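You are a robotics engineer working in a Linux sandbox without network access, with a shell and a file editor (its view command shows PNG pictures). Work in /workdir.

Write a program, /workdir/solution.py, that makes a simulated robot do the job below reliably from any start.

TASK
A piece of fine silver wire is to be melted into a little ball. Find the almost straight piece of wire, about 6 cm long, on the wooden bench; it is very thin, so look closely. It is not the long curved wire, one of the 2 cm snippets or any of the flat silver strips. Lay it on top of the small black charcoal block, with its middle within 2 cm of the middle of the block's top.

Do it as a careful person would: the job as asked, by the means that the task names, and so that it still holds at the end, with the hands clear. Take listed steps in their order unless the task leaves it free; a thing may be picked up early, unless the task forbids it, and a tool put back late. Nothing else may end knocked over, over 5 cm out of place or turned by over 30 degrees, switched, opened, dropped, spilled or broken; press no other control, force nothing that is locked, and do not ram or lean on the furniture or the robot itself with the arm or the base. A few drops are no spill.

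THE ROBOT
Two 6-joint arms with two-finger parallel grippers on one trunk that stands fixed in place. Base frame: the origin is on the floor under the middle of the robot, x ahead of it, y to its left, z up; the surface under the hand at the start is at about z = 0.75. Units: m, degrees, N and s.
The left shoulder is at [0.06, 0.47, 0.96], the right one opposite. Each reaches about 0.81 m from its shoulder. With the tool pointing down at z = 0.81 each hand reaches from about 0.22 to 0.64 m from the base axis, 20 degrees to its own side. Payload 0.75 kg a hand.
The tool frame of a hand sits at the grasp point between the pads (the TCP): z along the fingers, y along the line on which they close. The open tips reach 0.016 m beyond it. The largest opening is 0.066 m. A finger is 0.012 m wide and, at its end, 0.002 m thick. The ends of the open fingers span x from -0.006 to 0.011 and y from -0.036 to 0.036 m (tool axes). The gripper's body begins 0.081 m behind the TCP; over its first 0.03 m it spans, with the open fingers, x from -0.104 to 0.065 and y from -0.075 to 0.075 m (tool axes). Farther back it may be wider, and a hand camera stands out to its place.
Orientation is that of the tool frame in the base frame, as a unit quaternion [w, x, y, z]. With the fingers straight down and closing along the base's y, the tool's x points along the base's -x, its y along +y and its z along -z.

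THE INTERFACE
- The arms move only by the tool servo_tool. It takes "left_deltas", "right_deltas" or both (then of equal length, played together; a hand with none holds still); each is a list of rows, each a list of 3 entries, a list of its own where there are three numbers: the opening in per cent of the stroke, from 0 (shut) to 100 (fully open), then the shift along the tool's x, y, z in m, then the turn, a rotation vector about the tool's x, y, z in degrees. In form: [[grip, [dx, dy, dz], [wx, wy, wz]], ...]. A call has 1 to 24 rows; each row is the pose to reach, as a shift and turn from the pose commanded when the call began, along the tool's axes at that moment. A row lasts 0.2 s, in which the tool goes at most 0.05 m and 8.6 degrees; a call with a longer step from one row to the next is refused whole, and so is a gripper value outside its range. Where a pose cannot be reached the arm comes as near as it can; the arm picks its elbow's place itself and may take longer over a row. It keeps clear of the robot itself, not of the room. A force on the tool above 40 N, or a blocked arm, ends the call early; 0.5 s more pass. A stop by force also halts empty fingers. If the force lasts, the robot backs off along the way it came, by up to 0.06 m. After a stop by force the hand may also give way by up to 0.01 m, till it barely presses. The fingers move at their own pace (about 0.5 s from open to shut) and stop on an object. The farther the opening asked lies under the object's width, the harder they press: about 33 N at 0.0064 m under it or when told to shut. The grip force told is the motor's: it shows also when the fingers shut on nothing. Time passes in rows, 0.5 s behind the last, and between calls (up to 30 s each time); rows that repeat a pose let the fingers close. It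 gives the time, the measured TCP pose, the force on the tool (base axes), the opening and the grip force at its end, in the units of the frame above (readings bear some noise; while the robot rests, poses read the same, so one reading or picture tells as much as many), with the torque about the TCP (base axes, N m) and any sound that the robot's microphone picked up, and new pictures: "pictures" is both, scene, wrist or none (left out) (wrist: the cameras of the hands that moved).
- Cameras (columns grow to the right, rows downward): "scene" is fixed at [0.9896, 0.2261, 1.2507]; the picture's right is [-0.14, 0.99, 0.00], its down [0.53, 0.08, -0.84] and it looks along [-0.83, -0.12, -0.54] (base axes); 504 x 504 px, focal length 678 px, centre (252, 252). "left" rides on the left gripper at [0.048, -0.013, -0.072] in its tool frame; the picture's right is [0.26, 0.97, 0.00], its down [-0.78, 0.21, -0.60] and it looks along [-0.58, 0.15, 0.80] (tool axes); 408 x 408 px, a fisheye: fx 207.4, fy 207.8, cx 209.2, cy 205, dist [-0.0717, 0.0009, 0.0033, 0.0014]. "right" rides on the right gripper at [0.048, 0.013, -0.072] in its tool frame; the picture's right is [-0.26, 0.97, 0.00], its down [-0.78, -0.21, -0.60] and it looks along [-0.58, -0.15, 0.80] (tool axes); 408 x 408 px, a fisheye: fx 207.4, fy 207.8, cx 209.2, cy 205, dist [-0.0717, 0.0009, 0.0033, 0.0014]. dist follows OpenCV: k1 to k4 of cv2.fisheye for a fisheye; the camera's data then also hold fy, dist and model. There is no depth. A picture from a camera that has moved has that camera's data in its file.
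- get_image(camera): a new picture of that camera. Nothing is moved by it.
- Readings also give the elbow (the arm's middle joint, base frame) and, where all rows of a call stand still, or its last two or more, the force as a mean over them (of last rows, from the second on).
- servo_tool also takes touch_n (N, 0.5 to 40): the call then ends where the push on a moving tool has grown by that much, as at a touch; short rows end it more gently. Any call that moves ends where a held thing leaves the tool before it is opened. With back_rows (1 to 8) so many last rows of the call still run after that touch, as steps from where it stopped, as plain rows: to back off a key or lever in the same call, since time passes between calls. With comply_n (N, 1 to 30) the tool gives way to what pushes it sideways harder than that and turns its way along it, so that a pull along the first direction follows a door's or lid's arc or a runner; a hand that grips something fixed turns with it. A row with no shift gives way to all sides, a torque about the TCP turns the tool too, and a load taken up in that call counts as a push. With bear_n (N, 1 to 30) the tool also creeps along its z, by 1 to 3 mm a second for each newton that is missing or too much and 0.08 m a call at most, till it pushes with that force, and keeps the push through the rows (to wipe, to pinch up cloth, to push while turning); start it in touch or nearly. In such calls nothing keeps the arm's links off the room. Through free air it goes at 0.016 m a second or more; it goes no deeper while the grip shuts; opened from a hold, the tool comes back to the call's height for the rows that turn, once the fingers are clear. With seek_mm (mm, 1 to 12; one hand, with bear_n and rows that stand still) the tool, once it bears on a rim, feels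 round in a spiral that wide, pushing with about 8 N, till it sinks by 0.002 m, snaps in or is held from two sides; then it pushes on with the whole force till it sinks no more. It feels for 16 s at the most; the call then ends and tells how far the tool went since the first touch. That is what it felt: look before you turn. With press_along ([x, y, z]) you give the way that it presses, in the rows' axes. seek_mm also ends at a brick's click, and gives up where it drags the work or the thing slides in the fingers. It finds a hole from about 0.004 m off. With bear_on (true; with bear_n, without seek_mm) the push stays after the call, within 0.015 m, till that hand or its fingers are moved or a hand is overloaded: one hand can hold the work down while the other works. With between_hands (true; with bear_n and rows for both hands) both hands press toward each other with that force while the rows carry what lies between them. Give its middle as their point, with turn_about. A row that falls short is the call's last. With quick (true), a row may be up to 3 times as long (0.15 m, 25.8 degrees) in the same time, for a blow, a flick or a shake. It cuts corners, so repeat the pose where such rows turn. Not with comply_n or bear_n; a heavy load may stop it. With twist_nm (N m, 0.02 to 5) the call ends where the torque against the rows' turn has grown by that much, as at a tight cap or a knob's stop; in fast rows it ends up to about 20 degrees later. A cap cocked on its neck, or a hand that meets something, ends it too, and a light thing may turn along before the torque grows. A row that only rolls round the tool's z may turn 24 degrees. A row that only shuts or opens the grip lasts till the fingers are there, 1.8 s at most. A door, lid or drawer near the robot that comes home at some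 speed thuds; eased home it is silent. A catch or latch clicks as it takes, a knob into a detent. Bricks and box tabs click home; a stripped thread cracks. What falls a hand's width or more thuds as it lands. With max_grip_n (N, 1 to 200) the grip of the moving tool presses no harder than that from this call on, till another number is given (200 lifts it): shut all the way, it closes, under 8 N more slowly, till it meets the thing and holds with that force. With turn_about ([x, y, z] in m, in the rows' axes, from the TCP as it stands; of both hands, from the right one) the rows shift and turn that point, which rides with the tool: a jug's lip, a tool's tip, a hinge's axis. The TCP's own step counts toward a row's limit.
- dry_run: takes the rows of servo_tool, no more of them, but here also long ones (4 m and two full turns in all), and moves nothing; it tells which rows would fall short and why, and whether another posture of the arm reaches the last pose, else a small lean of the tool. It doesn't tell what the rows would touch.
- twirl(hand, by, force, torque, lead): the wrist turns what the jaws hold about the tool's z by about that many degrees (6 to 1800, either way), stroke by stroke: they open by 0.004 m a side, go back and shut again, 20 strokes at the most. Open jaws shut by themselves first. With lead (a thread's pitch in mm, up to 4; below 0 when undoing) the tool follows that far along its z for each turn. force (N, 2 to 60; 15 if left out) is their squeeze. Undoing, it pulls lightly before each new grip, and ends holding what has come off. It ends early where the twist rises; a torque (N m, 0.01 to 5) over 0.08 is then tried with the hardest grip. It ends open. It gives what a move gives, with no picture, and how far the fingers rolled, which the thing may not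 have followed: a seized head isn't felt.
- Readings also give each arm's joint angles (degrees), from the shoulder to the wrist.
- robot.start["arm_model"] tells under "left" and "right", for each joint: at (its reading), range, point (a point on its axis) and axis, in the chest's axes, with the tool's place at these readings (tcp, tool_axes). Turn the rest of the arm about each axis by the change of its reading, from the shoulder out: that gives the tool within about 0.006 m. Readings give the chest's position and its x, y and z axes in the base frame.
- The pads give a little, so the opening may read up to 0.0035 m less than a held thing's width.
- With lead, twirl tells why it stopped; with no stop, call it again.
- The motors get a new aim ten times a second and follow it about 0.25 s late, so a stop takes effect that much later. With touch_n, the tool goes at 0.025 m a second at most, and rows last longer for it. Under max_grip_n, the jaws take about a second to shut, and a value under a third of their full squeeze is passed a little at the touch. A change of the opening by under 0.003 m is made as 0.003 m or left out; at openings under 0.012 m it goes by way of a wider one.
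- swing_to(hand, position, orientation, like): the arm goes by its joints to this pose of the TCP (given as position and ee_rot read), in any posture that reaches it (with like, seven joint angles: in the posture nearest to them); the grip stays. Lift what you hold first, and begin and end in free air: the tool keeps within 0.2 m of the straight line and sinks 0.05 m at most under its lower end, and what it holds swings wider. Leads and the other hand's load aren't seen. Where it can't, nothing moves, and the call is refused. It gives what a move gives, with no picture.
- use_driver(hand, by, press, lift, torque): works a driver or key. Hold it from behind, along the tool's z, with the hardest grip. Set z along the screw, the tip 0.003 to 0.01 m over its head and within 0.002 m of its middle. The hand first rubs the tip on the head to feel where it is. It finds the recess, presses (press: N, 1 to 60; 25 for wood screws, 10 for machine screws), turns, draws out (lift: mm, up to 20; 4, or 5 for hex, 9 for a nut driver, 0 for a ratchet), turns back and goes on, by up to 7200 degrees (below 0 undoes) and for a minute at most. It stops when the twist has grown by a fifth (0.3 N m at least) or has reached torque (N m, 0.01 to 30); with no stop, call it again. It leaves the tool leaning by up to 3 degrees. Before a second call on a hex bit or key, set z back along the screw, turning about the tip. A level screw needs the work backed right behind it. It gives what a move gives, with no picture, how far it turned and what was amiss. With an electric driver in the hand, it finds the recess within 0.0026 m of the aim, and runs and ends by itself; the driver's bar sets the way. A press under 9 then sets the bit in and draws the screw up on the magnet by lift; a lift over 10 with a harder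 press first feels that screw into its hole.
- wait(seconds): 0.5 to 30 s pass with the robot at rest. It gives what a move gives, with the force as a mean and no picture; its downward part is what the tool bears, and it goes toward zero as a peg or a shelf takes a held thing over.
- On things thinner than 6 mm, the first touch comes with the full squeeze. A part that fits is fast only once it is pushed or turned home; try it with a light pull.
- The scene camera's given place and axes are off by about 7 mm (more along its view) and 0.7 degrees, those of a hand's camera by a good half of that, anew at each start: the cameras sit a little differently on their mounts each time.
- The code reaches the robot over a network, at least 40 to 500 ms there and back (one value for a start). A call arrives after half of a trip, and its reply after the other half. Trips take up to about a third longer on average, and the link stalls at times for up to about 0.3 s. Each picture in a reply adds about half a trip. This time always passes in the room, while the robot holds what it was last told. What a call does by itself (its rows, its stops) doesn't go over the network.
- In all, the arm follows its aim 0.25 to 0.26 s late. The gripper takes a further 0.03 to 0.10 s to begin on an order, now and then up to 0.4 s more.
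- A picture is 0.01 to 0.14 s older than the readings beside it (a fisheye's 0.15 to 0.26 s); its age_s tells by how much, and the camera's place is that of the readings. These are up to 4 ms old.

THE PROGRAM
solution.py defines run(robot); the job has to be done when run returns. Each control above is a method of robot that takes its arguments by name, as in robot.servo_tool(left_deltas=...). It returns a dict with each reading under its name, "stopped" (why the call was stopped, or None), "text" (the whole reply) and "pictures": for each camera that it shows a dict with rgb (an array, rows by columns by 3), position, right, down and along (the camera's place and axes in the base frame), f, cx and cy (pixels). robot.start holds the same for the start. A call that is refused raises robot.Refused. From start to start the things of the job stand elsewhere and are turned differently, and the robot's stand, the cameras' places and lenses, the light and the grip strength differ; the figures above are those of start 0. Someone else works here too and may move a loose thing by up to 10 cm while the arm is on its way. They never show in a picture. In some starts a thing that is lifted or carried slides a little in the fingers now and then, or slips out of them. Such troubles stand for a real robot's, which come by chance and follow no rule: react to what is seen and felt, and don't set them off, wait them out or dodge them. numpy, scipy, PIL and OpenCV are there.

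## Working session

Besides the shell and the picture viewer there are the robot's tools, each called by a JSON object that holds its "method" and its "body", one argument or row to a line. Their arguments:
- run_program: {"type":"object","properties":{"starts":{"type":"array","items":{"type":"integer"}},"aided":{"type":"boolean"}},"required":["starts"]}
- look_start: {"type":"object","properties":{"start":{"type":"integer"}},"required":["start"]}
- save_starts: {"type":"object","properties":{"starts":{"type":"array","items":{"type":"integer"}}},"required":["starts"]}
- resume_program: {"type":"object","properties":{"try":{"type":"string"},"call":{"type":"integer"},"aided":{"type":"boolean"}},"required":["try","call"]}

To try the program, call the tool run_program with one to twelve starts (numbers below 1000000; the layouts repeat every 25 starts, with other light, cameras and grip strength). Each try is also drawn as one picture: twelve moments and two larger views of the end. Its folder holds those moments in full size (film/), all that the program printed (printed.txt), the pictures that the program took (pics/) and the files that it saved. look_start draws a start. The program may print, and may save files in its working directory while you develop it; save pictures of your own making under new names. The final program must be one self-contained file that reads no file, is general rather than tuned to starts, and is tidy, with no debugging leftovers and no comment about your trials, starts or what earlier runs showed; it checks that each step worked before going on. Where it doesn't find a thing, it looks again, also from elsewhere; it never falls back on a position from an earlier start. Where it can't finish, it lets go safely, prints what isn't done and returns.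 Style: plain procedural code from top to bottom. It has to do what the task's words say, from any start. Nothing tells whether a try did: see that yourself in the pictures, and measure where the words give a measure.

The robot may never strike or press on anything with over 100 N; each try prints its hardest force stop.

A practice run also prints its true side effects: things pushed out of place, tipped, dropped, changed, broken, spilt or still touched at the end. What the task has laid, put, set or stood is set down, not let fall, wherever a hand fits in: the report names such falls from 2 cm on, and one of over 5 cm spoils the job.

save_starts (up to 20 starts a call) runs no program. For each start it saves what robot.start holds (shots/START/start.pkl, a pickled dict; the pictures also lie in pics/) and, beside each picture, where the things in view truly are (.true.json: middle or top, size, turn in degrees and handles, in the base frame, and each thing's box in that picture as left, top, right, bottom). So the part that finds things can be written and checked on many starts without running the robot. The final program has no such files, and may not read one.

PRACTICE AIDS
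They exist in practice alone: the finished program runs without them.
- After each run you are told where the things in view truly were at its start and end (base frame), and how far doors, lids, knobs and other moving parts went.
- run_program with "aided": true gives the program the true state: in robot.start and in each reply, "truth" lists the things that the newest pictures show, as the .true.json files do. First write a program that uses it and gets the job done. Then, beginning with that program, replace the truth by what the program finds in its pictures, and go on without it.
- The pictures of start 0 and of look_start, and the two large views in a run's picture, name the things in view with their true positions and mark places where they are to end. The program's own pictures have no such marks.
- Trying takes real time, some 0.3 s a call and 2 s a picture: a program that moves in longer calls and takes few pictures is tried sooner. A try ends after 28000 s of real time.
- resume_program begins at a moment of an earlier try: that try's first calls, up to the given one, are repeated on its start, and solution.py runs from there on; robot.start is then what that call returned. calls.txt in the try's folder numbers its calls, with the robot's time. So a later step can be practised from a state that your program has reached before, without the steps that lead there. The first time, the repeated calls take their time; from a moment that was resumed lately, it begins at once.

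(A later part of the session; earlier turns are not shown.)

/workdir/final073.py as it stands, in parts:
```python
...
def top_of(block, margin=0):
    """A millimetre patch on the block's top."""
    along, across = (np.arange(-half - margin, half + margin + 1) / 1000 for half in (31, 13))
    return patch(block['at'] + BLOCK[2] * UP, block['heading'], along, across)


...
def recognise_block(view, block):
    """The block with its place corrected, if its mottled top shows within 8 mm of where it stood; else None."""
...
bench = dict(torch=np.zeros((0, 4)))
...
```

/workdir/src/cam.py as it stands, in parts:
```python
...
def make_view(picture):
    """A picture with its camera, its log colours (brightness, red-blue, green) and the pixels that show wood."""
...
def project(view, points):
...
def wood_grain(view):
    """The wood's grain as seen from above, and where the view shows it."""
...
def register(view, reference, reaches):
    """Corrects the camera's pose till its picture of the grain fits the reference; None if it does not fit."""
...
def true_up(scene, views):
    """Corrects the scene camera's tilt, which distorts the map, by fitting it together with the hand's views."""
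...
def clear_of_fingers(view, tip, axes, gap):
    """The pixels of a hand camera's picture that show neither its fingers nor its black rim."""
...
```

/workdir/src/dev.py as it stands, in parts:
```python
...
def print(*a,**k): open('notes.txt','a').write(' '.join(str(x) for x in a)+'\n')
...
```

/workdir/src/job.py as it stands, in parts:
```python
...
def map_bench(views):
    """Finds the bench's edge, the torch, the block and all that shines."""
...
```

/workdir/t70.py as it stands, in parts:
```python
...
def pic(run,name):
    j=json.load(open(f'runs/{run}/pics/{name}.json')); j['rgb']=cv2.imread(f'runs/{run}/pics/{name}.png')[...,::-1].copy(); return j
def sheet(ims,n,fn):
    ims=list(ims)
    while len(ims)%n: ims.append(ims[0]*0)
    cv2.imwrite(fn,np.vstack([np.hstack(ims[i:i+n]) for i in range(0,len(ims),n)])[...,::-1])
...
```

View /workdir/o.png

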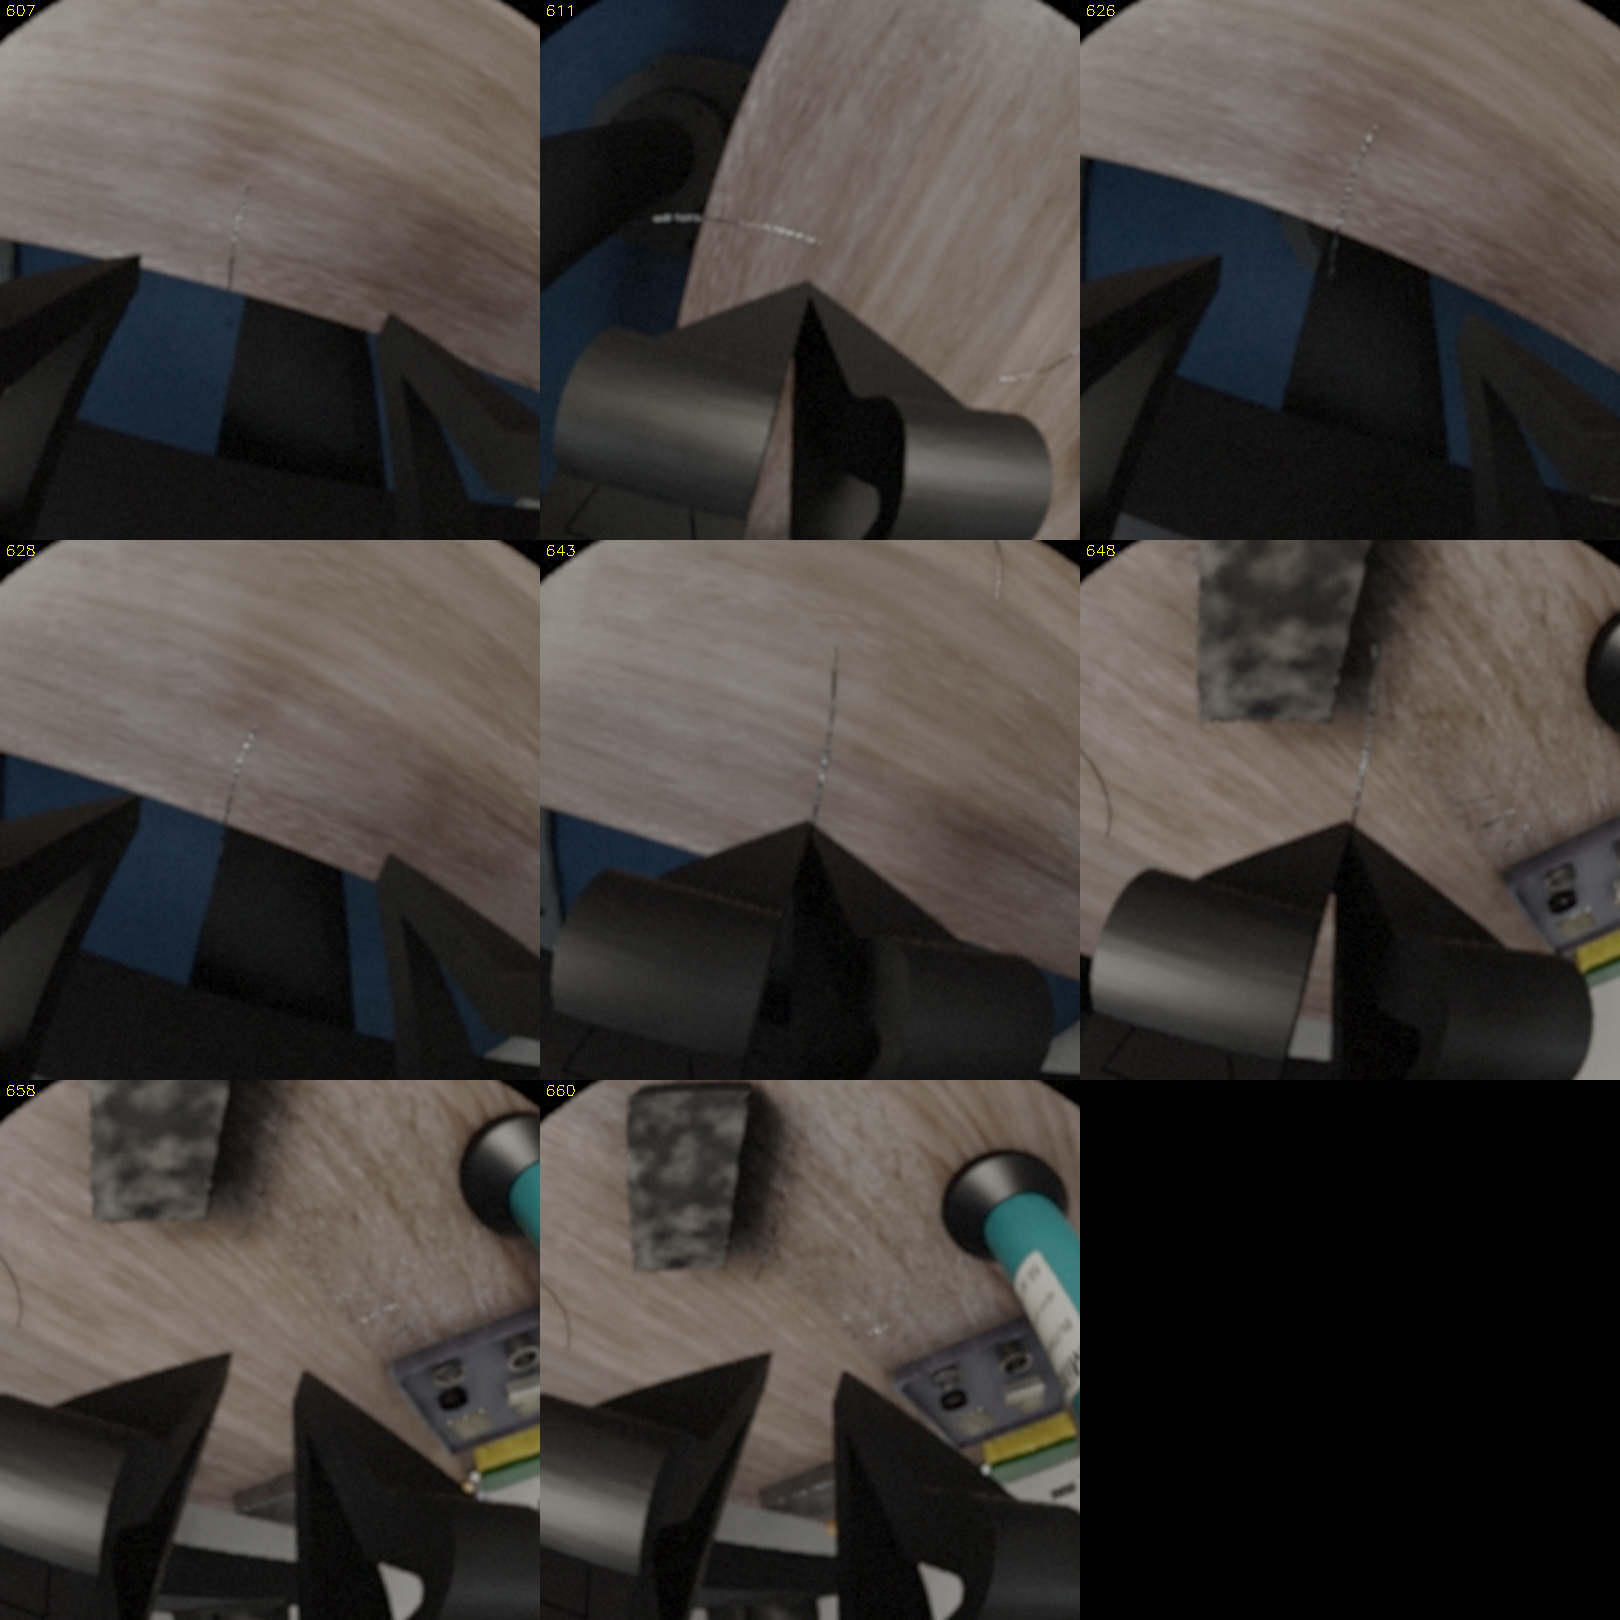

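```bash
cd /workdir; cat src/find.py; cat t70.py
```

```text
# ---------------------------------------------------------------- what is on the bench

def shown(view, points):
    return sample(view, view['clear'], points) > 0.99


def median(image, size):
    """A median filter for values between 0 and 1."""
    return blur(cv2.medianBlur(np.clip(image * 255, 0, 255).astype(np.uint8), size).astype(np.float32), 1.5) / 255


def solid(mask, radius):
    mask = cv2.morphologyEx(mask.astype(np.uint8), cv2.MORPH_CLOSE, disc(3))
    return cv2.morphologyEx(mask, cv2.MORPH_OPEN, disc(radius))


def find_bulky(views):
    """The cells of the map where most views show no wood: thick things, and what lies beyond the bench."""
    weights = [shown(view, MAP) / pixel_size(view, MAP) for view in views]
    wood = sum(weight * sample(view, view['wood'], MAP) for view, weight in zip(views, weights))
    return solid(wood <= 0.3 * sum(weights), 2) > 0


def find_shiny(views):
    """How clearly each cell shows metal: it stands out from the wood and, unlike the grain, differs between views."""
    details, weights = [], []
    for view in views:
        light = sample(view, view['light'], MAP, cv2.INTER_CUBIC) / 5.6
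        covered = cv2.dilate(solid(sample(view, view['wood'], MAP) < 0.5, 8), disc(4))
        size = pixel_size(view, MAP)
        details.append(np.clip((light - median(light, 15)) * 5.6, -0.4, 0.4))
        weights.append((shown(view, MAP) & (size < 0.0028) & (covered == 0)) / (size * 1000) ** 2)
    weights = np.array(weights) / np.maximum(sum(weights), 1e-6)
    power = (weights * np.square(details)).sum(0)
    change = np.sqrt(np.maximum(power - (weights * details).sum(0) ** 2, 0))
    return sum(share * sign / np.maximum(median(sign * 4, 41) / 4, floor)
               for share, sign, floor in ((0.6, change, 0.01), (0.4, np.sqrt(power), 0.025))).astype(np.float32)


def find_small(shiny):
    """The cells under small and thin things: 1 where they show clearly, less where it may be grain."""
    smooth = blur(np.minimum(shiny, 6), 0.8)
    groups, count = ndimage.label(smooth > 2.5, np.ones((3, 3)))
    mass = ndimage.sum_labels(np.clip(shiny - 2.5, 0, 3), groups, np.arange(count + 1))
    small = np.where(groups > 0, np.interp(mass[groups], [10, 45], [0, 1]), 0)
    return np.maximum(small, ndimage.binary_dilation(small > 0.7, np.ones((3, 3)), 12, smooth > 1.75))


def patch(middle, heading, along, across):
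    """Points about the middle: columns run along the heading, rows to its left."""
    along, across = np.asarray(along)[None, :, None], np.asarray(across)[:, None, None]
    return middle + along * unit(heading) + across * unit(heading + 90)


def read_map(image, points):
    cells = ((points - MAP[0, 0]) * 1000).astype(np.float32)
    return cv2.remap(np.asarray(image, np.float32), cells[..., 1], cells[..., 0], cv2.INTER_LINEAR,
                     borderMode=cv2.BORDER_REPLICATE)


def footprint(views, looks, heights, unseen):
    """How much each cell has a look at all these heights, as under an upright thing."""
    total, weights = 1e-3 * unseen, 1e-3
    for view in views:
        layers, image = [MAP + height * UP for height in heights], looks(view['colour']).astype(np.float32)
        weight = np.min([shown(view, layer) for layer in layers], 0) / (pixel_size(view, MAP) * 1000) ** 2
        total, weights = total + weight * np.min([sample(view, image, layer) for layer in layers], 0), weights + weight
    return (total / weights).astype(np.float32)


def dark_grey(colour):
    return np.clip(-colour[..., 0] / 0.8, 0, 0.5) + np.clip(-colour[..., 1] / 0.2, -0.3, 0.5)


def teal(colour):
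    return (colour[..., 1] < -0.7) & (colour[..., 2] > 0.15)


def brass(colour):
    return (colour[..., 0] < -0.7) & (colour[..., 1] > 0.45) & (colour[..., 2] > 0.13 * colour[..., 1])


def steel(colour):
    return (colour[..., 0] > -1) & (colour[..., 1] < -0.12) & (np.abs(colour[..., 2]) < 0.08)


def find_block(views):
    """The dark grey oblong of the block's size that is mottled all over: its middle, heading and score."""
    grey = footprint(views, dark_grey, (0.002, 0.01, 0.018), 0.4)
    top = np.dstack([footprint(views, lambda colour: colour[..., k], BLOCK[2:], 0) for k in range(3)])
    hue = np.clip(2 - np.abs(blur(top, 2) - [-0.75, -0.08, 0]) / [0.5, 0.1, 0.025], 0, 1).min(2)
    mottled = np.clip(np.sqrt(blur((blur(top[..., 0], 1.2) - blur(top[..., 0], 4)) ** 2, 2)) / 0.06, 0, 1)
    offsets = np.dstack(np.mgrid[-50:51, -50:51]) / 1000
    best = dict(score=-1)
    for heading in range(-90, 90, 5):
        along, across = offsets @ unit(heading)[:2], offsets @ unit(heading + 90)[:2]

        def mean(left, right, low, high, image=grey):
            inside = (along > left) & (along < right) & (across > low) & (across < high)
            return cv2.filter2D(image, -1, inside / inside.sum())

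        a, b = BLOCK[:2] / 2
        sides = np.sort([mean(a, a + 0.009, -b, b), mean(-a - 0.009, -a, -b, b),
                         mean(-a, a, b, b + 0.009), mean(-a, a, -b - 0.009, -b)], 0)
        score = mean(-a, a, -b, b) - 0.6 * sides.mean(0) - 0.4 * sides[2]
        score *= mean(0.006 - a, a - 0.006, 0.006 - b, b - 0.006, hue * mottled) ** 2
        cell = np.unravel_index(score.argmax(), score.shape)
        if score[cell] > best['score']:
            best = dict(at=MAP[cell], heading=heading, score=float(score[cell]))
    return best


def top_of(block, margin=0):
    """A millimetre patch on the block's top."""
    along, across = (np.arange(-half - margin, half + margin + 1) / 1000 for half in (31, 13))
    return patch(block['at'] + BLOCK[2] * UP, block['heading'], along, across)


def mottling(view, points):
    """The brightness at these points, less the glint of a wire."""
    return blur(cv2.medianBlur(sample(view, view['colour'][..., 0], points), 5), 0.7)


def without_shade(light, seen):
    return light - blur(light * seen, 7) / (blur(seen * 1.0, 7) + 1e-4)


def recognise_block(view, block):
    """The block with its place corrected, if its mottled top shows within 8 mm of where it stood; else None."""
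    points = top_of(block, 8)
    seen, best = shown(view, points), (0, None)
    light, top = without_shade(mottling(view, points), seen), without_shade(block['top'], block['top'] < np.inf)
    for i, j in np.ndindex(17, 17):
        box = np.s_[i:i + 27, j:j + 63]
        if seen[box].mean() > 0.3:
            best = max(best, (np.corrcoef(light[box][seen[box]], top[seen[box]])[0, 1], (i + 13, j + 31)))
    note('  block seen %.2f' % best[0], best[1] and mm(level(points[best[1]]) - block['at']))  # dev
    return dict(block, at=level(points[best[1]])) if best[0] > 0.6 else None


def find_torch(views, scene):
    """Balls (x, y, z, radius) that fill the blowtorch: its teal tank, and its nozzle wherever that may point."""
    tank = blur(footprint(views, teal, (0.024, 0.092), 0), 8)
    if tank.max() < 0.05:
        return np.zeros((0, 4))
    front = MAP[np.unravel_index(tank.argmax(), tank.shape)]
    foot = front + 0.008 * unit(bearing(front - np.mean([view['at'] for view in views], 0)))
    ways = np.array([unit(heading) for heading in range(0, 360, 5)])

    def seen(looks, radii, height):
        points = foot + np.multiply.outer(radii, ways) + height * UP
        weights = [shown(view, points).all(0) / ((view['at'] - points[0]) ** 2).sum(1) + 1e-6
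                   for view in views + [scene]]
        votes = [sample(view, looks(view['colour']).astype(np.float32), points).mean(0) for view in views + [scene]]
        return np.average(votes, 0, weights)

    neck = ndimage.gaussian_filter1d(seen(brass, [0.022, 0.025], 0.13), 4, mode='wrap')
    nozzle = ndimage.gaussian_filter1d(neck * seen(steel, [0.034, 0.04, 0.046, 0.052], 0.134), 1, mode='wrap')
    return np.array([[*foot + height * UP, 0.02] for height in (0.03, 0.06, 0.085, 0.1, 0.115, 0.133)]
                    + [[*foot + out * way + 0.129 * UP, 0.01] for way in ways[nozzle > 0.7 * nozzle.max() - 0.01]
                       for out in (-0.023, 0.035, 0.053)])


def find_edge(views):
    """The bench's near edge as a point on it and the heading that leads in over the bench."""
    points = []
    for view in views:
        light, wood = sample(view, view['light'], MAP[:200]), sample(view, view['wood'], MAP[:200]) > 0.5
        seen = shown(view, MAP[:200]) & (pixel_size(view, MAP[:200]) < 0.002)
        for j in range(150, 500, 4):
            i = np.argmax(np.convolve(wood[:, j], np.ones(25), 'valid') > 23)
            if i >= 8 and seen[i - 8:i + 8, j].all():
                points.append(MAP[i - 4 + np.gradient(light[:, j])[i - 4:i + 4].argmax(), j])
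    if len(points) < 20:
        raise Stuck("the bench's edge was not found")
    x, y, _ = np.array(points).T
    fit = least_squares(lambda line: line[0] + line[1] * y - x, [np.median(x), 0], loss='cauchy', f_scale=0.001).x
    return dict(at=level([fit[0], 0]), heading=-np.degrees(np.arctan(fit[1])))


def arc(wire, along):
    """Points of the wire, so far along it from its middle."""
    along = np.asarray(along, float)[..., None]
    bow = wire['side'] * WIRE_BOW * (2 * along / WIRE_LENGTH) ** 2
    return wire['at'] + along * unit(wire['heading']) + bow * unit(wire['heading'] + 90)


def thin_lines(view, points, bare):
    """How much each point of a half-millimetre patch looks like a thin line along its rows, and where it is seen.

    Only wood counts as a ground for the line, except in the bare cells of the map.
    """
    light = sample(view, view['light'], points, cv2.INTER_CUBIC)
    ground = np.maximum(sample(view, view['plain'], points), read_map(bare, points))
    seen = cv2.erode(ground * sample(view, view['clear'], points), np.ones((1, 3))) > 0.9
    middle = points[len(points) // 2, points.shape[1] // 2]
    near = int(np.clip(round(3400 * np.linalg.norm(view['at'] - middle) / view['f'][0]), 3, 5))
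    sides = [np.roll(cv2.blur(light, (7, 1)), shift, 0) for shift in (near, -near, near + 3, -near - 3)]
    darkest = np.minimum(np.minimum(*sides[:2]), np.minimum(*sides[2:]) + 0.04)
    lightest = np.maximum(np.maximum(*sides[:2]), np.maximum(*sides[2:]) - 0.04)
    line = cv2.dilate(np.maximum(np.maximum(darkest - light, light - lightest), 0), np.ones((2, 5)))
    noise = sum(np.roll(cv2.blur(line, (3, 7)), shift, 0) for shift in (7, -7)) / 2
    line = np.minimum(line / np.maximum(4 * noise, 0.2), 1)
    return line, np.roll(seen, near + 3, 0) & np.roll(seen, -near - 3, 0)


def runs_on(lines, wire, step):
    """How strongly a line goes on past the ends of this arc, straight or round a bend, as on the long wire."""
    along, across = np.arange(0.003, 0.016, step), np.arange(-10, 11) * step
    ends = [max(lines(patch(arc(wire, end), wire['heading'] + way + bend, along, across))[8:13].mean(1).max()
                for bend in range(-50, 51, 10)) for end, way in ((WIRE_LENGTH / 2, 0), (-WIRE_LENGTH / 2, 180))]
    return 0.6 * max(min(ends) - 0.3, 0) + 0.2 * max(max(ends) - 0.3, 0)


def find_wires(lines, middle, reach, headings, step):
    """Arcs of the short wire's length and bow that have a line on them but none beside or beyond them, best first."""
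    found, span = [], np.arange(-reach - 0.042, reach + 0.042, step)
    for heading in headings:
        points = patch(middle, heading, span, span)
        line = cv2.blur(lines(points), (round(0.005 / step), 1))
        near = np.linalg.norm(points - middle, axis=2) < reach
        for side in (1, -1):
            def part(along):
                across = side * WIRE_BOW * (2 * along / WIRE_LENGTH) ** 2
                return np.roll(line, (-round(across / step), -round(along / step)), (0, 1))

            quarters = [sum(part((k + i - 5.5) * WIRE_LENGTH / 12) for i in range(3)) / 3 for k in (0, 3, 6, 9)]
            on = 0.6 * np.mean(quarters, 0) + 0.4 * np.min(quarters, 0)
            beside = np.mean([np.roll(on, round(shift / step), 0) for shift in (-0.0045, -0.003, 0.003, 0.0045)], 0)
            beyond = np.maximum(*[part(end * 0.0335) + part(end * 0.0385) for end in (1, -1)]) / 2
            beyond = cv2.dilate(beyond, np.ones((3, 1)))
            score = np.where(near, on - beside - 0.5 * np.maximum(beyond - beside, 0), -1)
            for _ in range(3):
                i, j = np.unravel_index(score.argmax(), score.shape)
                found.append(dict(at=points[i, j].copy(), heading=heading, side=side, score=float(score[i, j])))
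                score[np.ix_(np.abs(span - span[i]) < 0.004, np.abs(span - span[j]) < 0.03)] = -1
    wires = []
    for wire in sorted(found, key=lambda wire: -wire['score']):
        taken = [arc(other, np.linspace(-0.04, 0.04, 41)) for other in wires]
        if len(wires) < 12 and all(np.linalg.norm(points - wire['at'], axis=1).min() > 0.003 for points in taken):
            wires.append(dict(wire, score=wire['score'] - runs_on(lines, wire, step)))
    return sorted(wires, key=lambda wire: -wire['score'])


def along_arc(lines, wire, along):
    """The strength of the line at these places along the arc, less that of a doubtful one."""
    points = arc(wire, along) + np.arange(-20, 21)[:, None, None] * 0.0005 * unit(wire['heading'] + 90)
    return lines(points, 0.45)[19:22].max(0) - 0.45


def fit_ends(lines, wire):
    """Shifts the wire along its arc to where the line begins and ends."""
    along = np.arange(-84, 85) * 0.0005
    gain = np.convolve(along_arc(lines, wire, along), np.abs(along) <= WIRE_LENGTH / 2, 'same')
    shift = np.average(along, weights=np.exp(3 * (gain - gain.max())))
    bend = np.degrees(8 * wire['side'] * WIRE_BOW * shift / WIRE_LENGTH ** 2)
    return dict(wire, at=arc(wire, shift), heading=wire['heading'] + bend)


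def shiny_lines(shiny, points):
    """The same for a millimetre patch of the map."""
    metal = np.minimum(read_map(shiny, points), 8)
    sides = np.maximum(*[np.roll(cv2.blur(metal, (5, 1)), shift, 0) for shift in (2, -2)])
    return cv2.dilate(np.clip((metal - sides - 0.4) / (0.6 + 0.35 * sides), 0, 1), np.ones((1, 3)))
import sys,glob,json,cv2,numpy as np
from solution import *
def pic(run,name):
    j=json.load(open(f'runs/{run}/pics/{name}.json')); j['rgb']=cv2.imread(f'runs/{run}/pics/{name}.png')[...,::-1].copy(); return j
def sheet(ims,n,fn):
    ims=list(ims)
    while len(ims)%n: ims.append(ims[0]*0)
    cv2.imwrite(fn,np.vstack([np.hstack(ims[i:i+n]) for i in range(0,len(ims),n)])[...,::-1])
if __name__=='__main__':
    run='070_start306'; ims=[]
    for n in ('004','164','181','198','232','244','277','291'):
        v=make_view(pic(run,n+'_scene')); blk=dict(at=level([.522,.137]),heading=95); P=top_of(blk)
        if n=='004': v0=v
        free=sample(v,cv2.erode(v['plain'],disc(2)),P)>0.99
        print(n,free.mean(), np.corrcoef(mottling(v,P)[free],mottling(v0,P)[free])[0,1] if free.sum()>9 else None, np.median(sample(v,v['colour'],P),(0,1)), np.median(v['rgb']))
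        im=v['rgb'].copy(); c=project(v,P[[0,0,-1,-1],[0,-1,-1,0]]).round().astype(np.int32); cv2.polylines(im,[c],True,(255,0,0),1)
        ims.append(cv2.resize(im,(400,400)))
    sheet(ims,4,'o.png')
```

```bash
cd /workdir; sed -n 1,215p src/job.py; ls runs/073_start421/pics | grep scene.png | tr '\n' ' '; ls runs/073_start421/film
```

```text
# ---------------------------------------------------------------- moving about and looking

OPEN, SPREAD, AJAR, SHUT = 100, 52, 28, 0
HOVER = 0.033
NOWHERE, EVERYWHERE = np.zeros(MAP.shape[:2], np.float32), np.ones(MAP.shape[:2], np.float32)
SURVEY = [(0.42, 0.05, 0.94, -45, 10), (0.58, 0.13, 0.94, -30, 15), (0.47, 0.24, 0.94, -30, -5),
          (0.52, 0.18, 0.86, -10, -5), (0.47, 0.07, 0.86, -40, 0), (0.37, 0.0, 0.86, -45, -10),
          (0.36, 0.1, 0.86, -110, 0), (0.37, 0.19, 0.86, 0, -10)]


def crossing(tip, axes, height, fineness=1):
    """Poses on a level, straight way from above the fingertips to above the goal."""
    here, first, last = tip_pose()[0], joints(), joints_for(tip, axes)
    count = int(np.ceil(max(np.linalg.norm((tip - here)[:2]) / 0.06, np.abs(last - first)[3:].max() / 45, 1)))
    return [(level(here + share * (tip - here), height), arm['twist'] @ forward(first + share * (last - first))[1])
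            for share in np.linspace(0, 1, fineness * count + 1)]


def travel(robot, tip, axes, grip):
    """Up, across and down to the goal; higher where the way would pass too close to the block or the torch."""
    here, turned = tip_pose()
    room = min(0.012, clearance(here, turned), clearance(tip, axes)) - 0.002
    if clearance(tip, axes) < 0:
        return False
    for height in np.maximum([0, BENCH_Z + 0.05, 0.93], max(here[2], tip[2])):
        if min(clearance(*pose) for pose in crossing(tip, axes, height, 6)) > room:
            break
    way = crossing(tip, axes, height)
    way = way[int(way[0][0][2] - here[2] < 0.012):len(way) - int(way[-1][0][2] - tip[2] < 0.012)]
    return all(go(robot, *pose, grip, hold=0) for pose in way) and go(robot, tip, axes, grip, hold=2)


def withdraw(robot):
    """Raises the hand clear of everything: straight up, or backward along the fingers if the torch is in the way."""
    tip, axes = tip_pose()
    ways = max(0.95 - tip[2], 0) * np.array([UP, -axes[:, 2]])
    way = max(ways, key=lambda way: min(torch_gap(tip + np.linspace(0.2, 1, 9)[:, None] * way, axes).min(), 0.015))
    go(robot, tip + way, axes, arm['grip'])


def look(robot, reaches=(14, 5, 3)):
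    """A picture from the hand. Where it can be fitted to the bench's grain, it also tells where the hand truly is."""
    view = make_view(robot.get_image(camera='left')['pictures']['left'])
    position, axes = read_pose(arm['reply'])
    tip, at, aim = position + axes @ arm['tip'], view['at'], view['axes']
    view['clear'] = clear_of_fingers(view, tip, axes, arm['reply']['left_finger_gap'])
    view['at'], view['axes'] = tip + arm['shift'] + arm['twist'] @ (at - tip), arm['twist'] @ aim
    fitted = register(view, bench['grain'], reaches) or register(view, bench['grain'], (35, 12, 5, 3))
    if fitted:
        arm['twist'] = fitted['axes'] @ aim.T
        arm['shift'] = fitted['at'] + arm['twist'] @ (tip - at) - tip
    else: note('no registration')  # dev
    LOG[-1].update(view=dict(at=(fitted or view)['at'], axes=(fitted or view)['axes'], fitted=bool(fitted)), pose=(position, axes, arm['reply']['left_finger_gap'], arm['tip']))  # dev
    arm['view'] = dict(fitted or view, fitted=bool(fitted))
    return arm['view']


def overview(robot):
    """A new picture from the scene camera, with its corrected pose."""
    view = make_view(robot.get_image(camera='scene')['pictures']['scene'])
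    return dict(view, at=bench['scene']['at'], axes=bench['scene']['axes'])


def block_has_moved(robot):
    """Whether the hand's last picture shows wood in the block's place, or the scene camera something new there."""
    near, points = arm['view'], top_of(bench['block'])
    if near['fitted'] and (sample(near, cv2.erode(near['wood'] * near['clear'], disc(1)), points) > 0.99).mean() > 0.45:
        note('  wood in the place of the block')  # dev
        return True
    view = overview(robot)
    free = sample(view, cv2.erode(view['plain'], disc(2)), points) > 0.99
    free &= sample(view, view['colour'][..., 1], points) > -0.15  # the grey arm may be in the way
    note('  block free %.2f same %.2f' % (free.mean(), np.corrcoef([mottling(some, points)[free] for some in (view, bench['scene'])])[0, 1] if free.sum() > 9 else 9))  # dev
    now, then = (mottling(some, points)[free] for some in (view, bench['scene']))
    return free.mean() > 0.75 and np.corrcoef(now, then)[0, 1] < 0.6


def get_ready(robot):
    """Clears the scene camera's view, maps the bench's grain with it and finds the fingertips in the hand's camera."""
    start = robot.start
    arm.update(model=start['arm_model']['left'], chest=np.array(start['chest position']), reply=start,
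               command=read_pose(start), grip=OPEN, holding=False, sag=SAG.copy(), follow=0.6,
               tip=np.array([0.004, 0, 0.015]), shift=np.zeros(3), twist=np.eye(3))
    position, axes = read_pose(start, 'right')
    aside = axes.T @ (np.array([0.3, -0.38, 1.05]) - position)
    shares = np.linspace(0, 1, int(np.linalg.norm(aside) / 0.045) + 2)[1:]
    robot.servo_tool(right_deltas=[[OPEN, list(aside * share), [0, 0, 0]] for share in shares])
    go(robot, np.array([0.3, 0.45, 1.03]), tool_axes(0), OPEN)
    bench['scene'] = make_view(robot.get_image(camera='scene')['pictures']['scene'])
    bench['grain'] = wood_grain(bench['scene'])
    for x, y, z, heading, lean in SURVEY[:3]:
        go(robot, np.array([x, y, z]), tool_axes(heading, lean), OPEN, hold=3)
        view = make_view(robot.get_image(camera='left')['pictures']['left'])
        position, axes = read_pose(arm['reply'])
        tip, miss = find_fingertips(dict(view, at=axes.T @ (view['at'] - position), axes=axes.T @ view['axes']))
        note('tips', np.round(tip * 1000, 1), round(miss, 1))  # dev
        if miss < 2.5:
            arm['tip'] = tip
            return
    raise Stuck("the fingertips were not found in the hand's camera")


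def survey(robot, offset):
    """Looks over the bench, first from above the torch and then from lower down."""
    views = []
    for poses in (SURVEY[:3], SURVEY[3:]):
        for x, y, z, heading, lean in poses:
            pose = np.array([x, y, z]) + offset, tool_axes(heading + 500 * offset[1], lean)
            if clearance(*pose) > 0.015 and travel(robot, *pose, OPEN):
                views += [view for view in [look(robot, (25, 10, 4))] if view['fitted']]
        if not views:
            raise Stuck("the hand's camera does not recognise the bench")
        if not len(bench['torch']):
            bench['torch'] = find_torch(views, bench['scene'])
    if 'edge' in bench:
        bench['scene'] = overview(robot)
    else:
        bench['scene'], *views = true_up(bench['scene'], views)
    map_bench(views)


def map_bench(views):
    """Finds the bench's edge, the torch, the block and all that shines."""
    grains = [wood_grain(view) for view in views + [bench['scene']]]
    seen = sum(grain[1] for grain in grains)
    bench['grain'] = sum(grain[0] for grain in grains) / np.maximum(seen, 1), np.minimum(seen, 1)
    bench.update(edge=find_edge(views), torch=find_torch(views, bench['scene']), block=find_block(views),
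                 shiny=find_shiny(views))
    on_bench, block = depth(MAP) > 0.006, bench['block']
    block['top'] = sum(mottling(view, top_of(block)) / pixel_size(view, block['at']) ** 2
                       for view in views + [bench['scene']] if shown(view, top_of(block)).all())
    bulky = find_bulky(views) & on_bench & ~beside_block(block, 0.02)
    round_torch = (np.linalg.norm(MAP[..., None, :2] - bench['torch'][:1, :2], axis=3) < 0.06).any(2)
    bench['tall'] = ndimage.distance_transform_edt((solid(bulky, 7) == 0) | round_torch).astype(np.float32) / 1000
    bench['thick'] = (solid(bulky, 7) > 0) | beside_block(block, 0.002)
    small = find_small(bench['shiny']) * on_bench * ~beside_block(block, 0.01)
    small *= ndimage.binary_propagation((small > 0) & ~beside_block(block, 0.02), np.ones((3, 3)), small > 0)
    bench['things'] = np.maximum(small, bulky | bench['thick'])
    note('survey', len(views), 'block', mm(block['at']), block['heading'], round(block['score'], 2), 'torch', len(bench['torch']), mm(bench['torch'][:1, :2]), mm(bench['torch'][8::3, :2].mean(0)), 'edge', mm(bench['edge']['at'][0]))  # dev


def lines_in(views, others, bare):
    """The thin lines that these views show, leaving out those that belong to other things."""
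    def lines(points, hidden=0.3):
        line, seen = np.array([thin_lines(view, points, bare) for view in views], np.float32).swapaxes(0, 1)
        line = np.sqrt((seen * line ** 2).sum(0) / np.maximum(seen.sum(0), 1))
        return np.where(seen.any(0) & (read_map(others, points) < 0.5), line, np.float32(hidden))

    return lines


def measure_wire(lines, guess, reach, swing):
    """The wire near its guessed place and heading."""
    wires = find_wires(lines, guess['at'], reach, guess['heading'] + np.arange(-swing, swing + 1, 2.5), 0.0005)
    wire = max(wires, key=lambda wire: wire['score'] - 3 * np.linalg.norm(wire['at'] - guess['at']))
    return fit_ends(lines, find_wires(lines, wire['at'], 0.003, wire['heading'] + np.arange(-1.5, 2, 1), 0.0005)[0])


def look_at_wire(robot, wire, hold, others, reach=0.02, swing=25, sure=0.55):
    """Hovers over the wire with the hand turned for this hold, and measures it; from more places if it shows dimly."""
    tip = hold['tip'] + 0.008 * unit(bearing(-hold['axes'][:, 0]))
    tip = level(tip + max(0.004 - depth(tip), 0) * unit(bench['edge']['heading']), BENCH_Z + HOVER)
    aside = [tip + way * 0.022 * unit(wire['heading']) for way in (1, -1)]
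    aside = min(aside, key=lambda place: strain(place, hold['axes']) + (depth(place) < 0.004))
    views, found = [], dict(wire, score=0)
    for place, enough in ((tip, sure), (aside, sure), (tip + 0.006 * UP, sure - 0.15)):
        if found['score'] < enough and travel(robot, place, hold['axes'], hold['grip'] if hold['steps'] else OPEN):
            views.append(look(robot))
            if np.linalg.norm(tip_pose()[0] - place) > 0.009 and go(robot, place, hold['axes'], arm['grip'], hold=2):
                views[-1] = look(robot)
            wires = [measure_wire(lines_in(some, others, depth(MAP) < 0.004), wire, reach, swing)
                     for some in (views, views[-1:])[:len(views)]]
            found = max(wires + [found], key=lambda wire: wire['score'])
            note('  look' + '2' * (len(views) - 1), mm(found['at'][:2]), round(found['heading']), found['side'], 'score %.2f' % found['score'], 'miss', mm([(found['at'] - wire['at']) @ unit(wire['heading']), (found['at'] - wire['at']) @ unit(wire['heading'] + 90)]), round(found['heading'] - wire['heading']), 'truth', wire_truth())  # dev
    return found


def search_wire(robot):
    """Surveys the bench and looks closely at the likeliest lines, from other places too till one is the wire."""
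    withdraw(robot)
    for offset in ([0, 0, 0], [-0.03, -0.05, 0], [0.01, 0.05, 0]):
        survey(robot, np.array(offset))
        if bench['block']['score'] < 0.2:
            continue
        guesses = find_wires(lambda points: np.where(depth(points) < 0.004, 0.35, shiny_lines(bench['shiny'], points)),
                             level([0.44, 0.09]), 0.25, np.arange(-90, 90, 2.5), 0.001)
        guesses = [guess for guess in guesses if depth(guess['at']) > 0
                   and read_map(bench['thick'], arc(guess, [np.linspace(-0.025, 0.025, 11)])).mean() < 0.15]
        guesses = [dict(guess, score=guess['score'] - attachment(guess)) for guess in guesses]
        guesses = sorted(guesses + bench.pop('last seen', []), key=lambda guess: -guess['score'])
        note('guesses', *['%.2f%s' % (g['score'], mm(g['at'][:2])) for g in guesses[:4]])  # dev
        best = dict(score=1.05)
        for guess in guesses[:4]:
            things = without_wire(bench['things'], guess)
            hold = pressing_hold(guess, [as_step(guess)], must_lean(guess['at'], guess['heading']))
            hold = min(hold, raking_hold(guess, 0, 5), key=lambda hold: hold['strain'])
            if guess['score'] + 0.75 < best['score'] or hold['strain'] > 13:
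                continue
            wire = look_at_wire(robot, guess, hold, things, 0.01, 5, 0.75)
            if wire['score'] > 0.35 and wire['score'] + guess['score'] > best['score']:
                best = dict(score=wire['score'] + guess['score'], wire=wire, things=without_wire(things, wire))
        if 'wire' in best:
            touched = (best['things'] > 0.7) & beside_wire(best['wire'], 0.004)
            bench.update(things=best['things'], touched=cv2.dilate(touched.astype(np.uint8), disc(4)))
            return best['wire']
    raise Stuck('the short wire and the block were not both found on the bench')


# ---------------------------------------------------------------- sliding the wire to the edge

def as_step(wire):
    return np.r_[wire['at'][:2], wire['heading']]

000_scene.png 003_scene.png 069_scene.png 106_scene.png 115_scene.png 150_scene.png 161_scene.png 195_scene.png 375_scene.png 528_scene.png 00_0s.png
01_32s.png
02_81s.png
03_146s.png
04_212s.png
05_294s.png
06_399s.png
07_550s.png
08_757s.png
09_884s.png
10_1018s.png
11_1140s.png
```

```bash
cd /workdir; sed -n 1,163p src/cam.py | grep -n "def " ; cat > t80.py <<'E'
from t70 import *
import time
run='073_start421'
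bench['scene']=make_view(pic(run,'003_scene')); bench['grain']=wood_grain(bench['scene'])
print([k for k in pic(run,'009_left') if k!='rgb'])
tw=[np.eye(3),np.zeros(3)]
def lk(n,gap=0.066):
    v=make_view(pic(run,n+'_left'))
    # tool pose from camera pose
    right=np.array([0.26,0.97,0]);down=np.array([-0.78,0.21,-0.60]);al=np.array([-0.58,0.15,0.80])
    M=np.array([right,down,al]).T; u,_,w=np.linalg.svd(M); M=u@w
    axes=v['axes']@M.T; pos=v['at']-axes@np.array([0.048,-0.013,-0.072]); tip=pos+axes@np.array([0.004,0,0.015])
    v['clear']=clear_of_fingers(v,tip,axes,gap); at,aim=v['at'],v['axes']
    v['at'],v['axes']=tip+tw[1]+tw[0]@(at-tip),tw[0]@aim
    f=register(v,bench['grain'],(25,10,4)) or register(v,bench['grain'],(35,12,5,3))
    if f: tw[0]=f['axes']@aim.T; tw[1]=f['at']+tw[0]@(tip-at)-tip
    print(n,np.round(tip,3),bool(f), np.round(tw[1],3))
    return f or v
if __name__=='__main__':
  bench['torch']=np.zeros((0,4))
  blocks=[]
  for k,(ns,sc) in enumerate(((['009','015','020','025','030','035','039','044'],None),(['348','354','358','361','364','367','370','374'],'375'),(['500','506','511','514','517','520','523','527'],'528'))):
    views=[lk(n) for n in ns]
    if k==0: bench['scene'],*views=true_up(bench['scene'],views)
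    else: bench['scene']=dict(make_view(pic(run,sc+'_scene')),at=bench['scene']['at'],axes=bench['scene']['axes'])
    map_bench(views); b=bench['block']; print(b['at'],b['heading'],b['score']); blocks.append(dict(b))
  ims=[]
  for n,gap in (('648',0),('658',0.018),('660',0.018)):
    v=lk(n,gap)
    for b in blocks: print(recognise_block(v,b) and recognise_block(v,b)['at'])
    im=v['rgb'].copy()
    for b,col in zip(blocks,((255,0,0),(0,255,0),(0,0,255))):
        P=top_of(b); c=project(v,P[[0,0,-1,-1],[0,-1,-1,0]]).round().astype(np.int32); cv2.polylines(im,[c],True,col,1)
    ims.append(cv2.resize(im,(612,612)))
  sheet(ims,3,'o.png')
  import pickle; pickle.dump((bench,blocks),open('b421.pkl','wb'))
E
time python3 t80.py
```

```text
5:def make_view(picture):
26:def project(view, points):
37:def sample(view, image, points, mode=cv2.INTER_LINEAR):
42:def pixel_size(view, points):
48:def wood_grain(view):
55:    def smooth(image, sigma):
62:def match_grain(view, reference, reach):
85:def register(view, reference, reaches):
95:        def misses(x):
108:def true_up(scene, views):
113:    def moved(view, change):
116:    def seems(points, view, change):
120:    def misses(x):
134:def find_fingertips(view):
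142:        def shade(offset):
154:def clear_of_fingers(view, tip, axes, gap):
['position', 'right', 'down', 'along', 'f', 'cx', 'cy', 'fy', 'dist', 'model', 'age_s']
009 [0.42  0.053 0.947] True [-0.005 -0.     0.004]
015 [0.577 0.138 0.941] False [-0.005 -0.     0.004]
020 [0.475 0.246 0.946] True [-0.031 -0.003  0.009]
025 [0.524 0.186 0.864] False [-0.031 -0.003  0.009]
030 [0.474 0.077 0.863] True [-0.024 -0.003 -0.012]
035 [0.368 0.016 0.864] False [-0.024 -0.003 -0.012]
039 [0.382 0.096 0.866] False [-0.024 -0.003 -0.012]
044 [0.353 0.176 0.865] False [-0.024 -0.003 -0.012]
[0.494 0.102 0.75 ] 40 0.3523547947406769
348 [0.406 0.025 0.945] False [-0.024 -0.003 -0.012]
354 [0.559 0.126 0.925] True [-0.024 -0.004  0.015]
358 [0.474 0.204 0.94 ] True [-0.008 -0.008  0.012]
361 [0.49  0.178 0.858] True [-0.003 -0.002  0.011]
364 [0.446 0.081 0.856] True [-0.01  -0.002  0.004]
367 [0.351 0.014 0.854] True [-0.01   0.013 -0.012]
370 [0.37  0.065 0.862] True [-0.009  0.002 -0.009]
374 [0.357 0.17  0.864] True [-0.009 -0.002 -0.007]
[0.493 0.102 0.75 ] 35 0.35134726762771606
500 [0.406 0.026 0.938] True [-0.024  0.011 -0.011]
506 [0.563 0.125 0.925] True [-0.015 -0.012  0.012]
511 [0.476 0.207 0.943] True [-0.01  -0.008  0.013]
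514 [0.49  0.18  0.858] True [-0.003 -0.003  0.012]
517 [0.447 0.082 0.857] True [-0.01  -0.002  0.003]
520 [0.351 0.015 0.854] True [-0.01   0.013 -0.01 ]
523 [0.368 0.066 0.861] True [-0.007  0.001 -0.007]
527 [0.357 0.169 0.865] True [-0.007 -0.004 -0.006]
[0.493 0.102 0.75 ] 40 0.5367164015769958
648 [0.468 0.056 0.787] True [ 0.    -0.005  0.011]
[0.49565535 0.10469441 0.75      ]
[0.49349115 0.10478546 0.75      ]
[0.49376604 0.10264279 0.75      ]
658 [0.478 0.049 0.808] True [-0.001 -0.003  0.009]
[0.49296094 0.10634975 0.75      ]
[0.49095127 0.10666934 0.75      ]
[0.49107164 0.10429813 0.75      ]
660 [0.502 0.067 0.821] True [ 0.002 -0.006  0.013]
None
[0.49349115 0.10478546 0.75      ]
[0.4938893  0.10405162 0.75      ]
real	1m4.504s
user	1m3.517s
sys	0m2.548s
```

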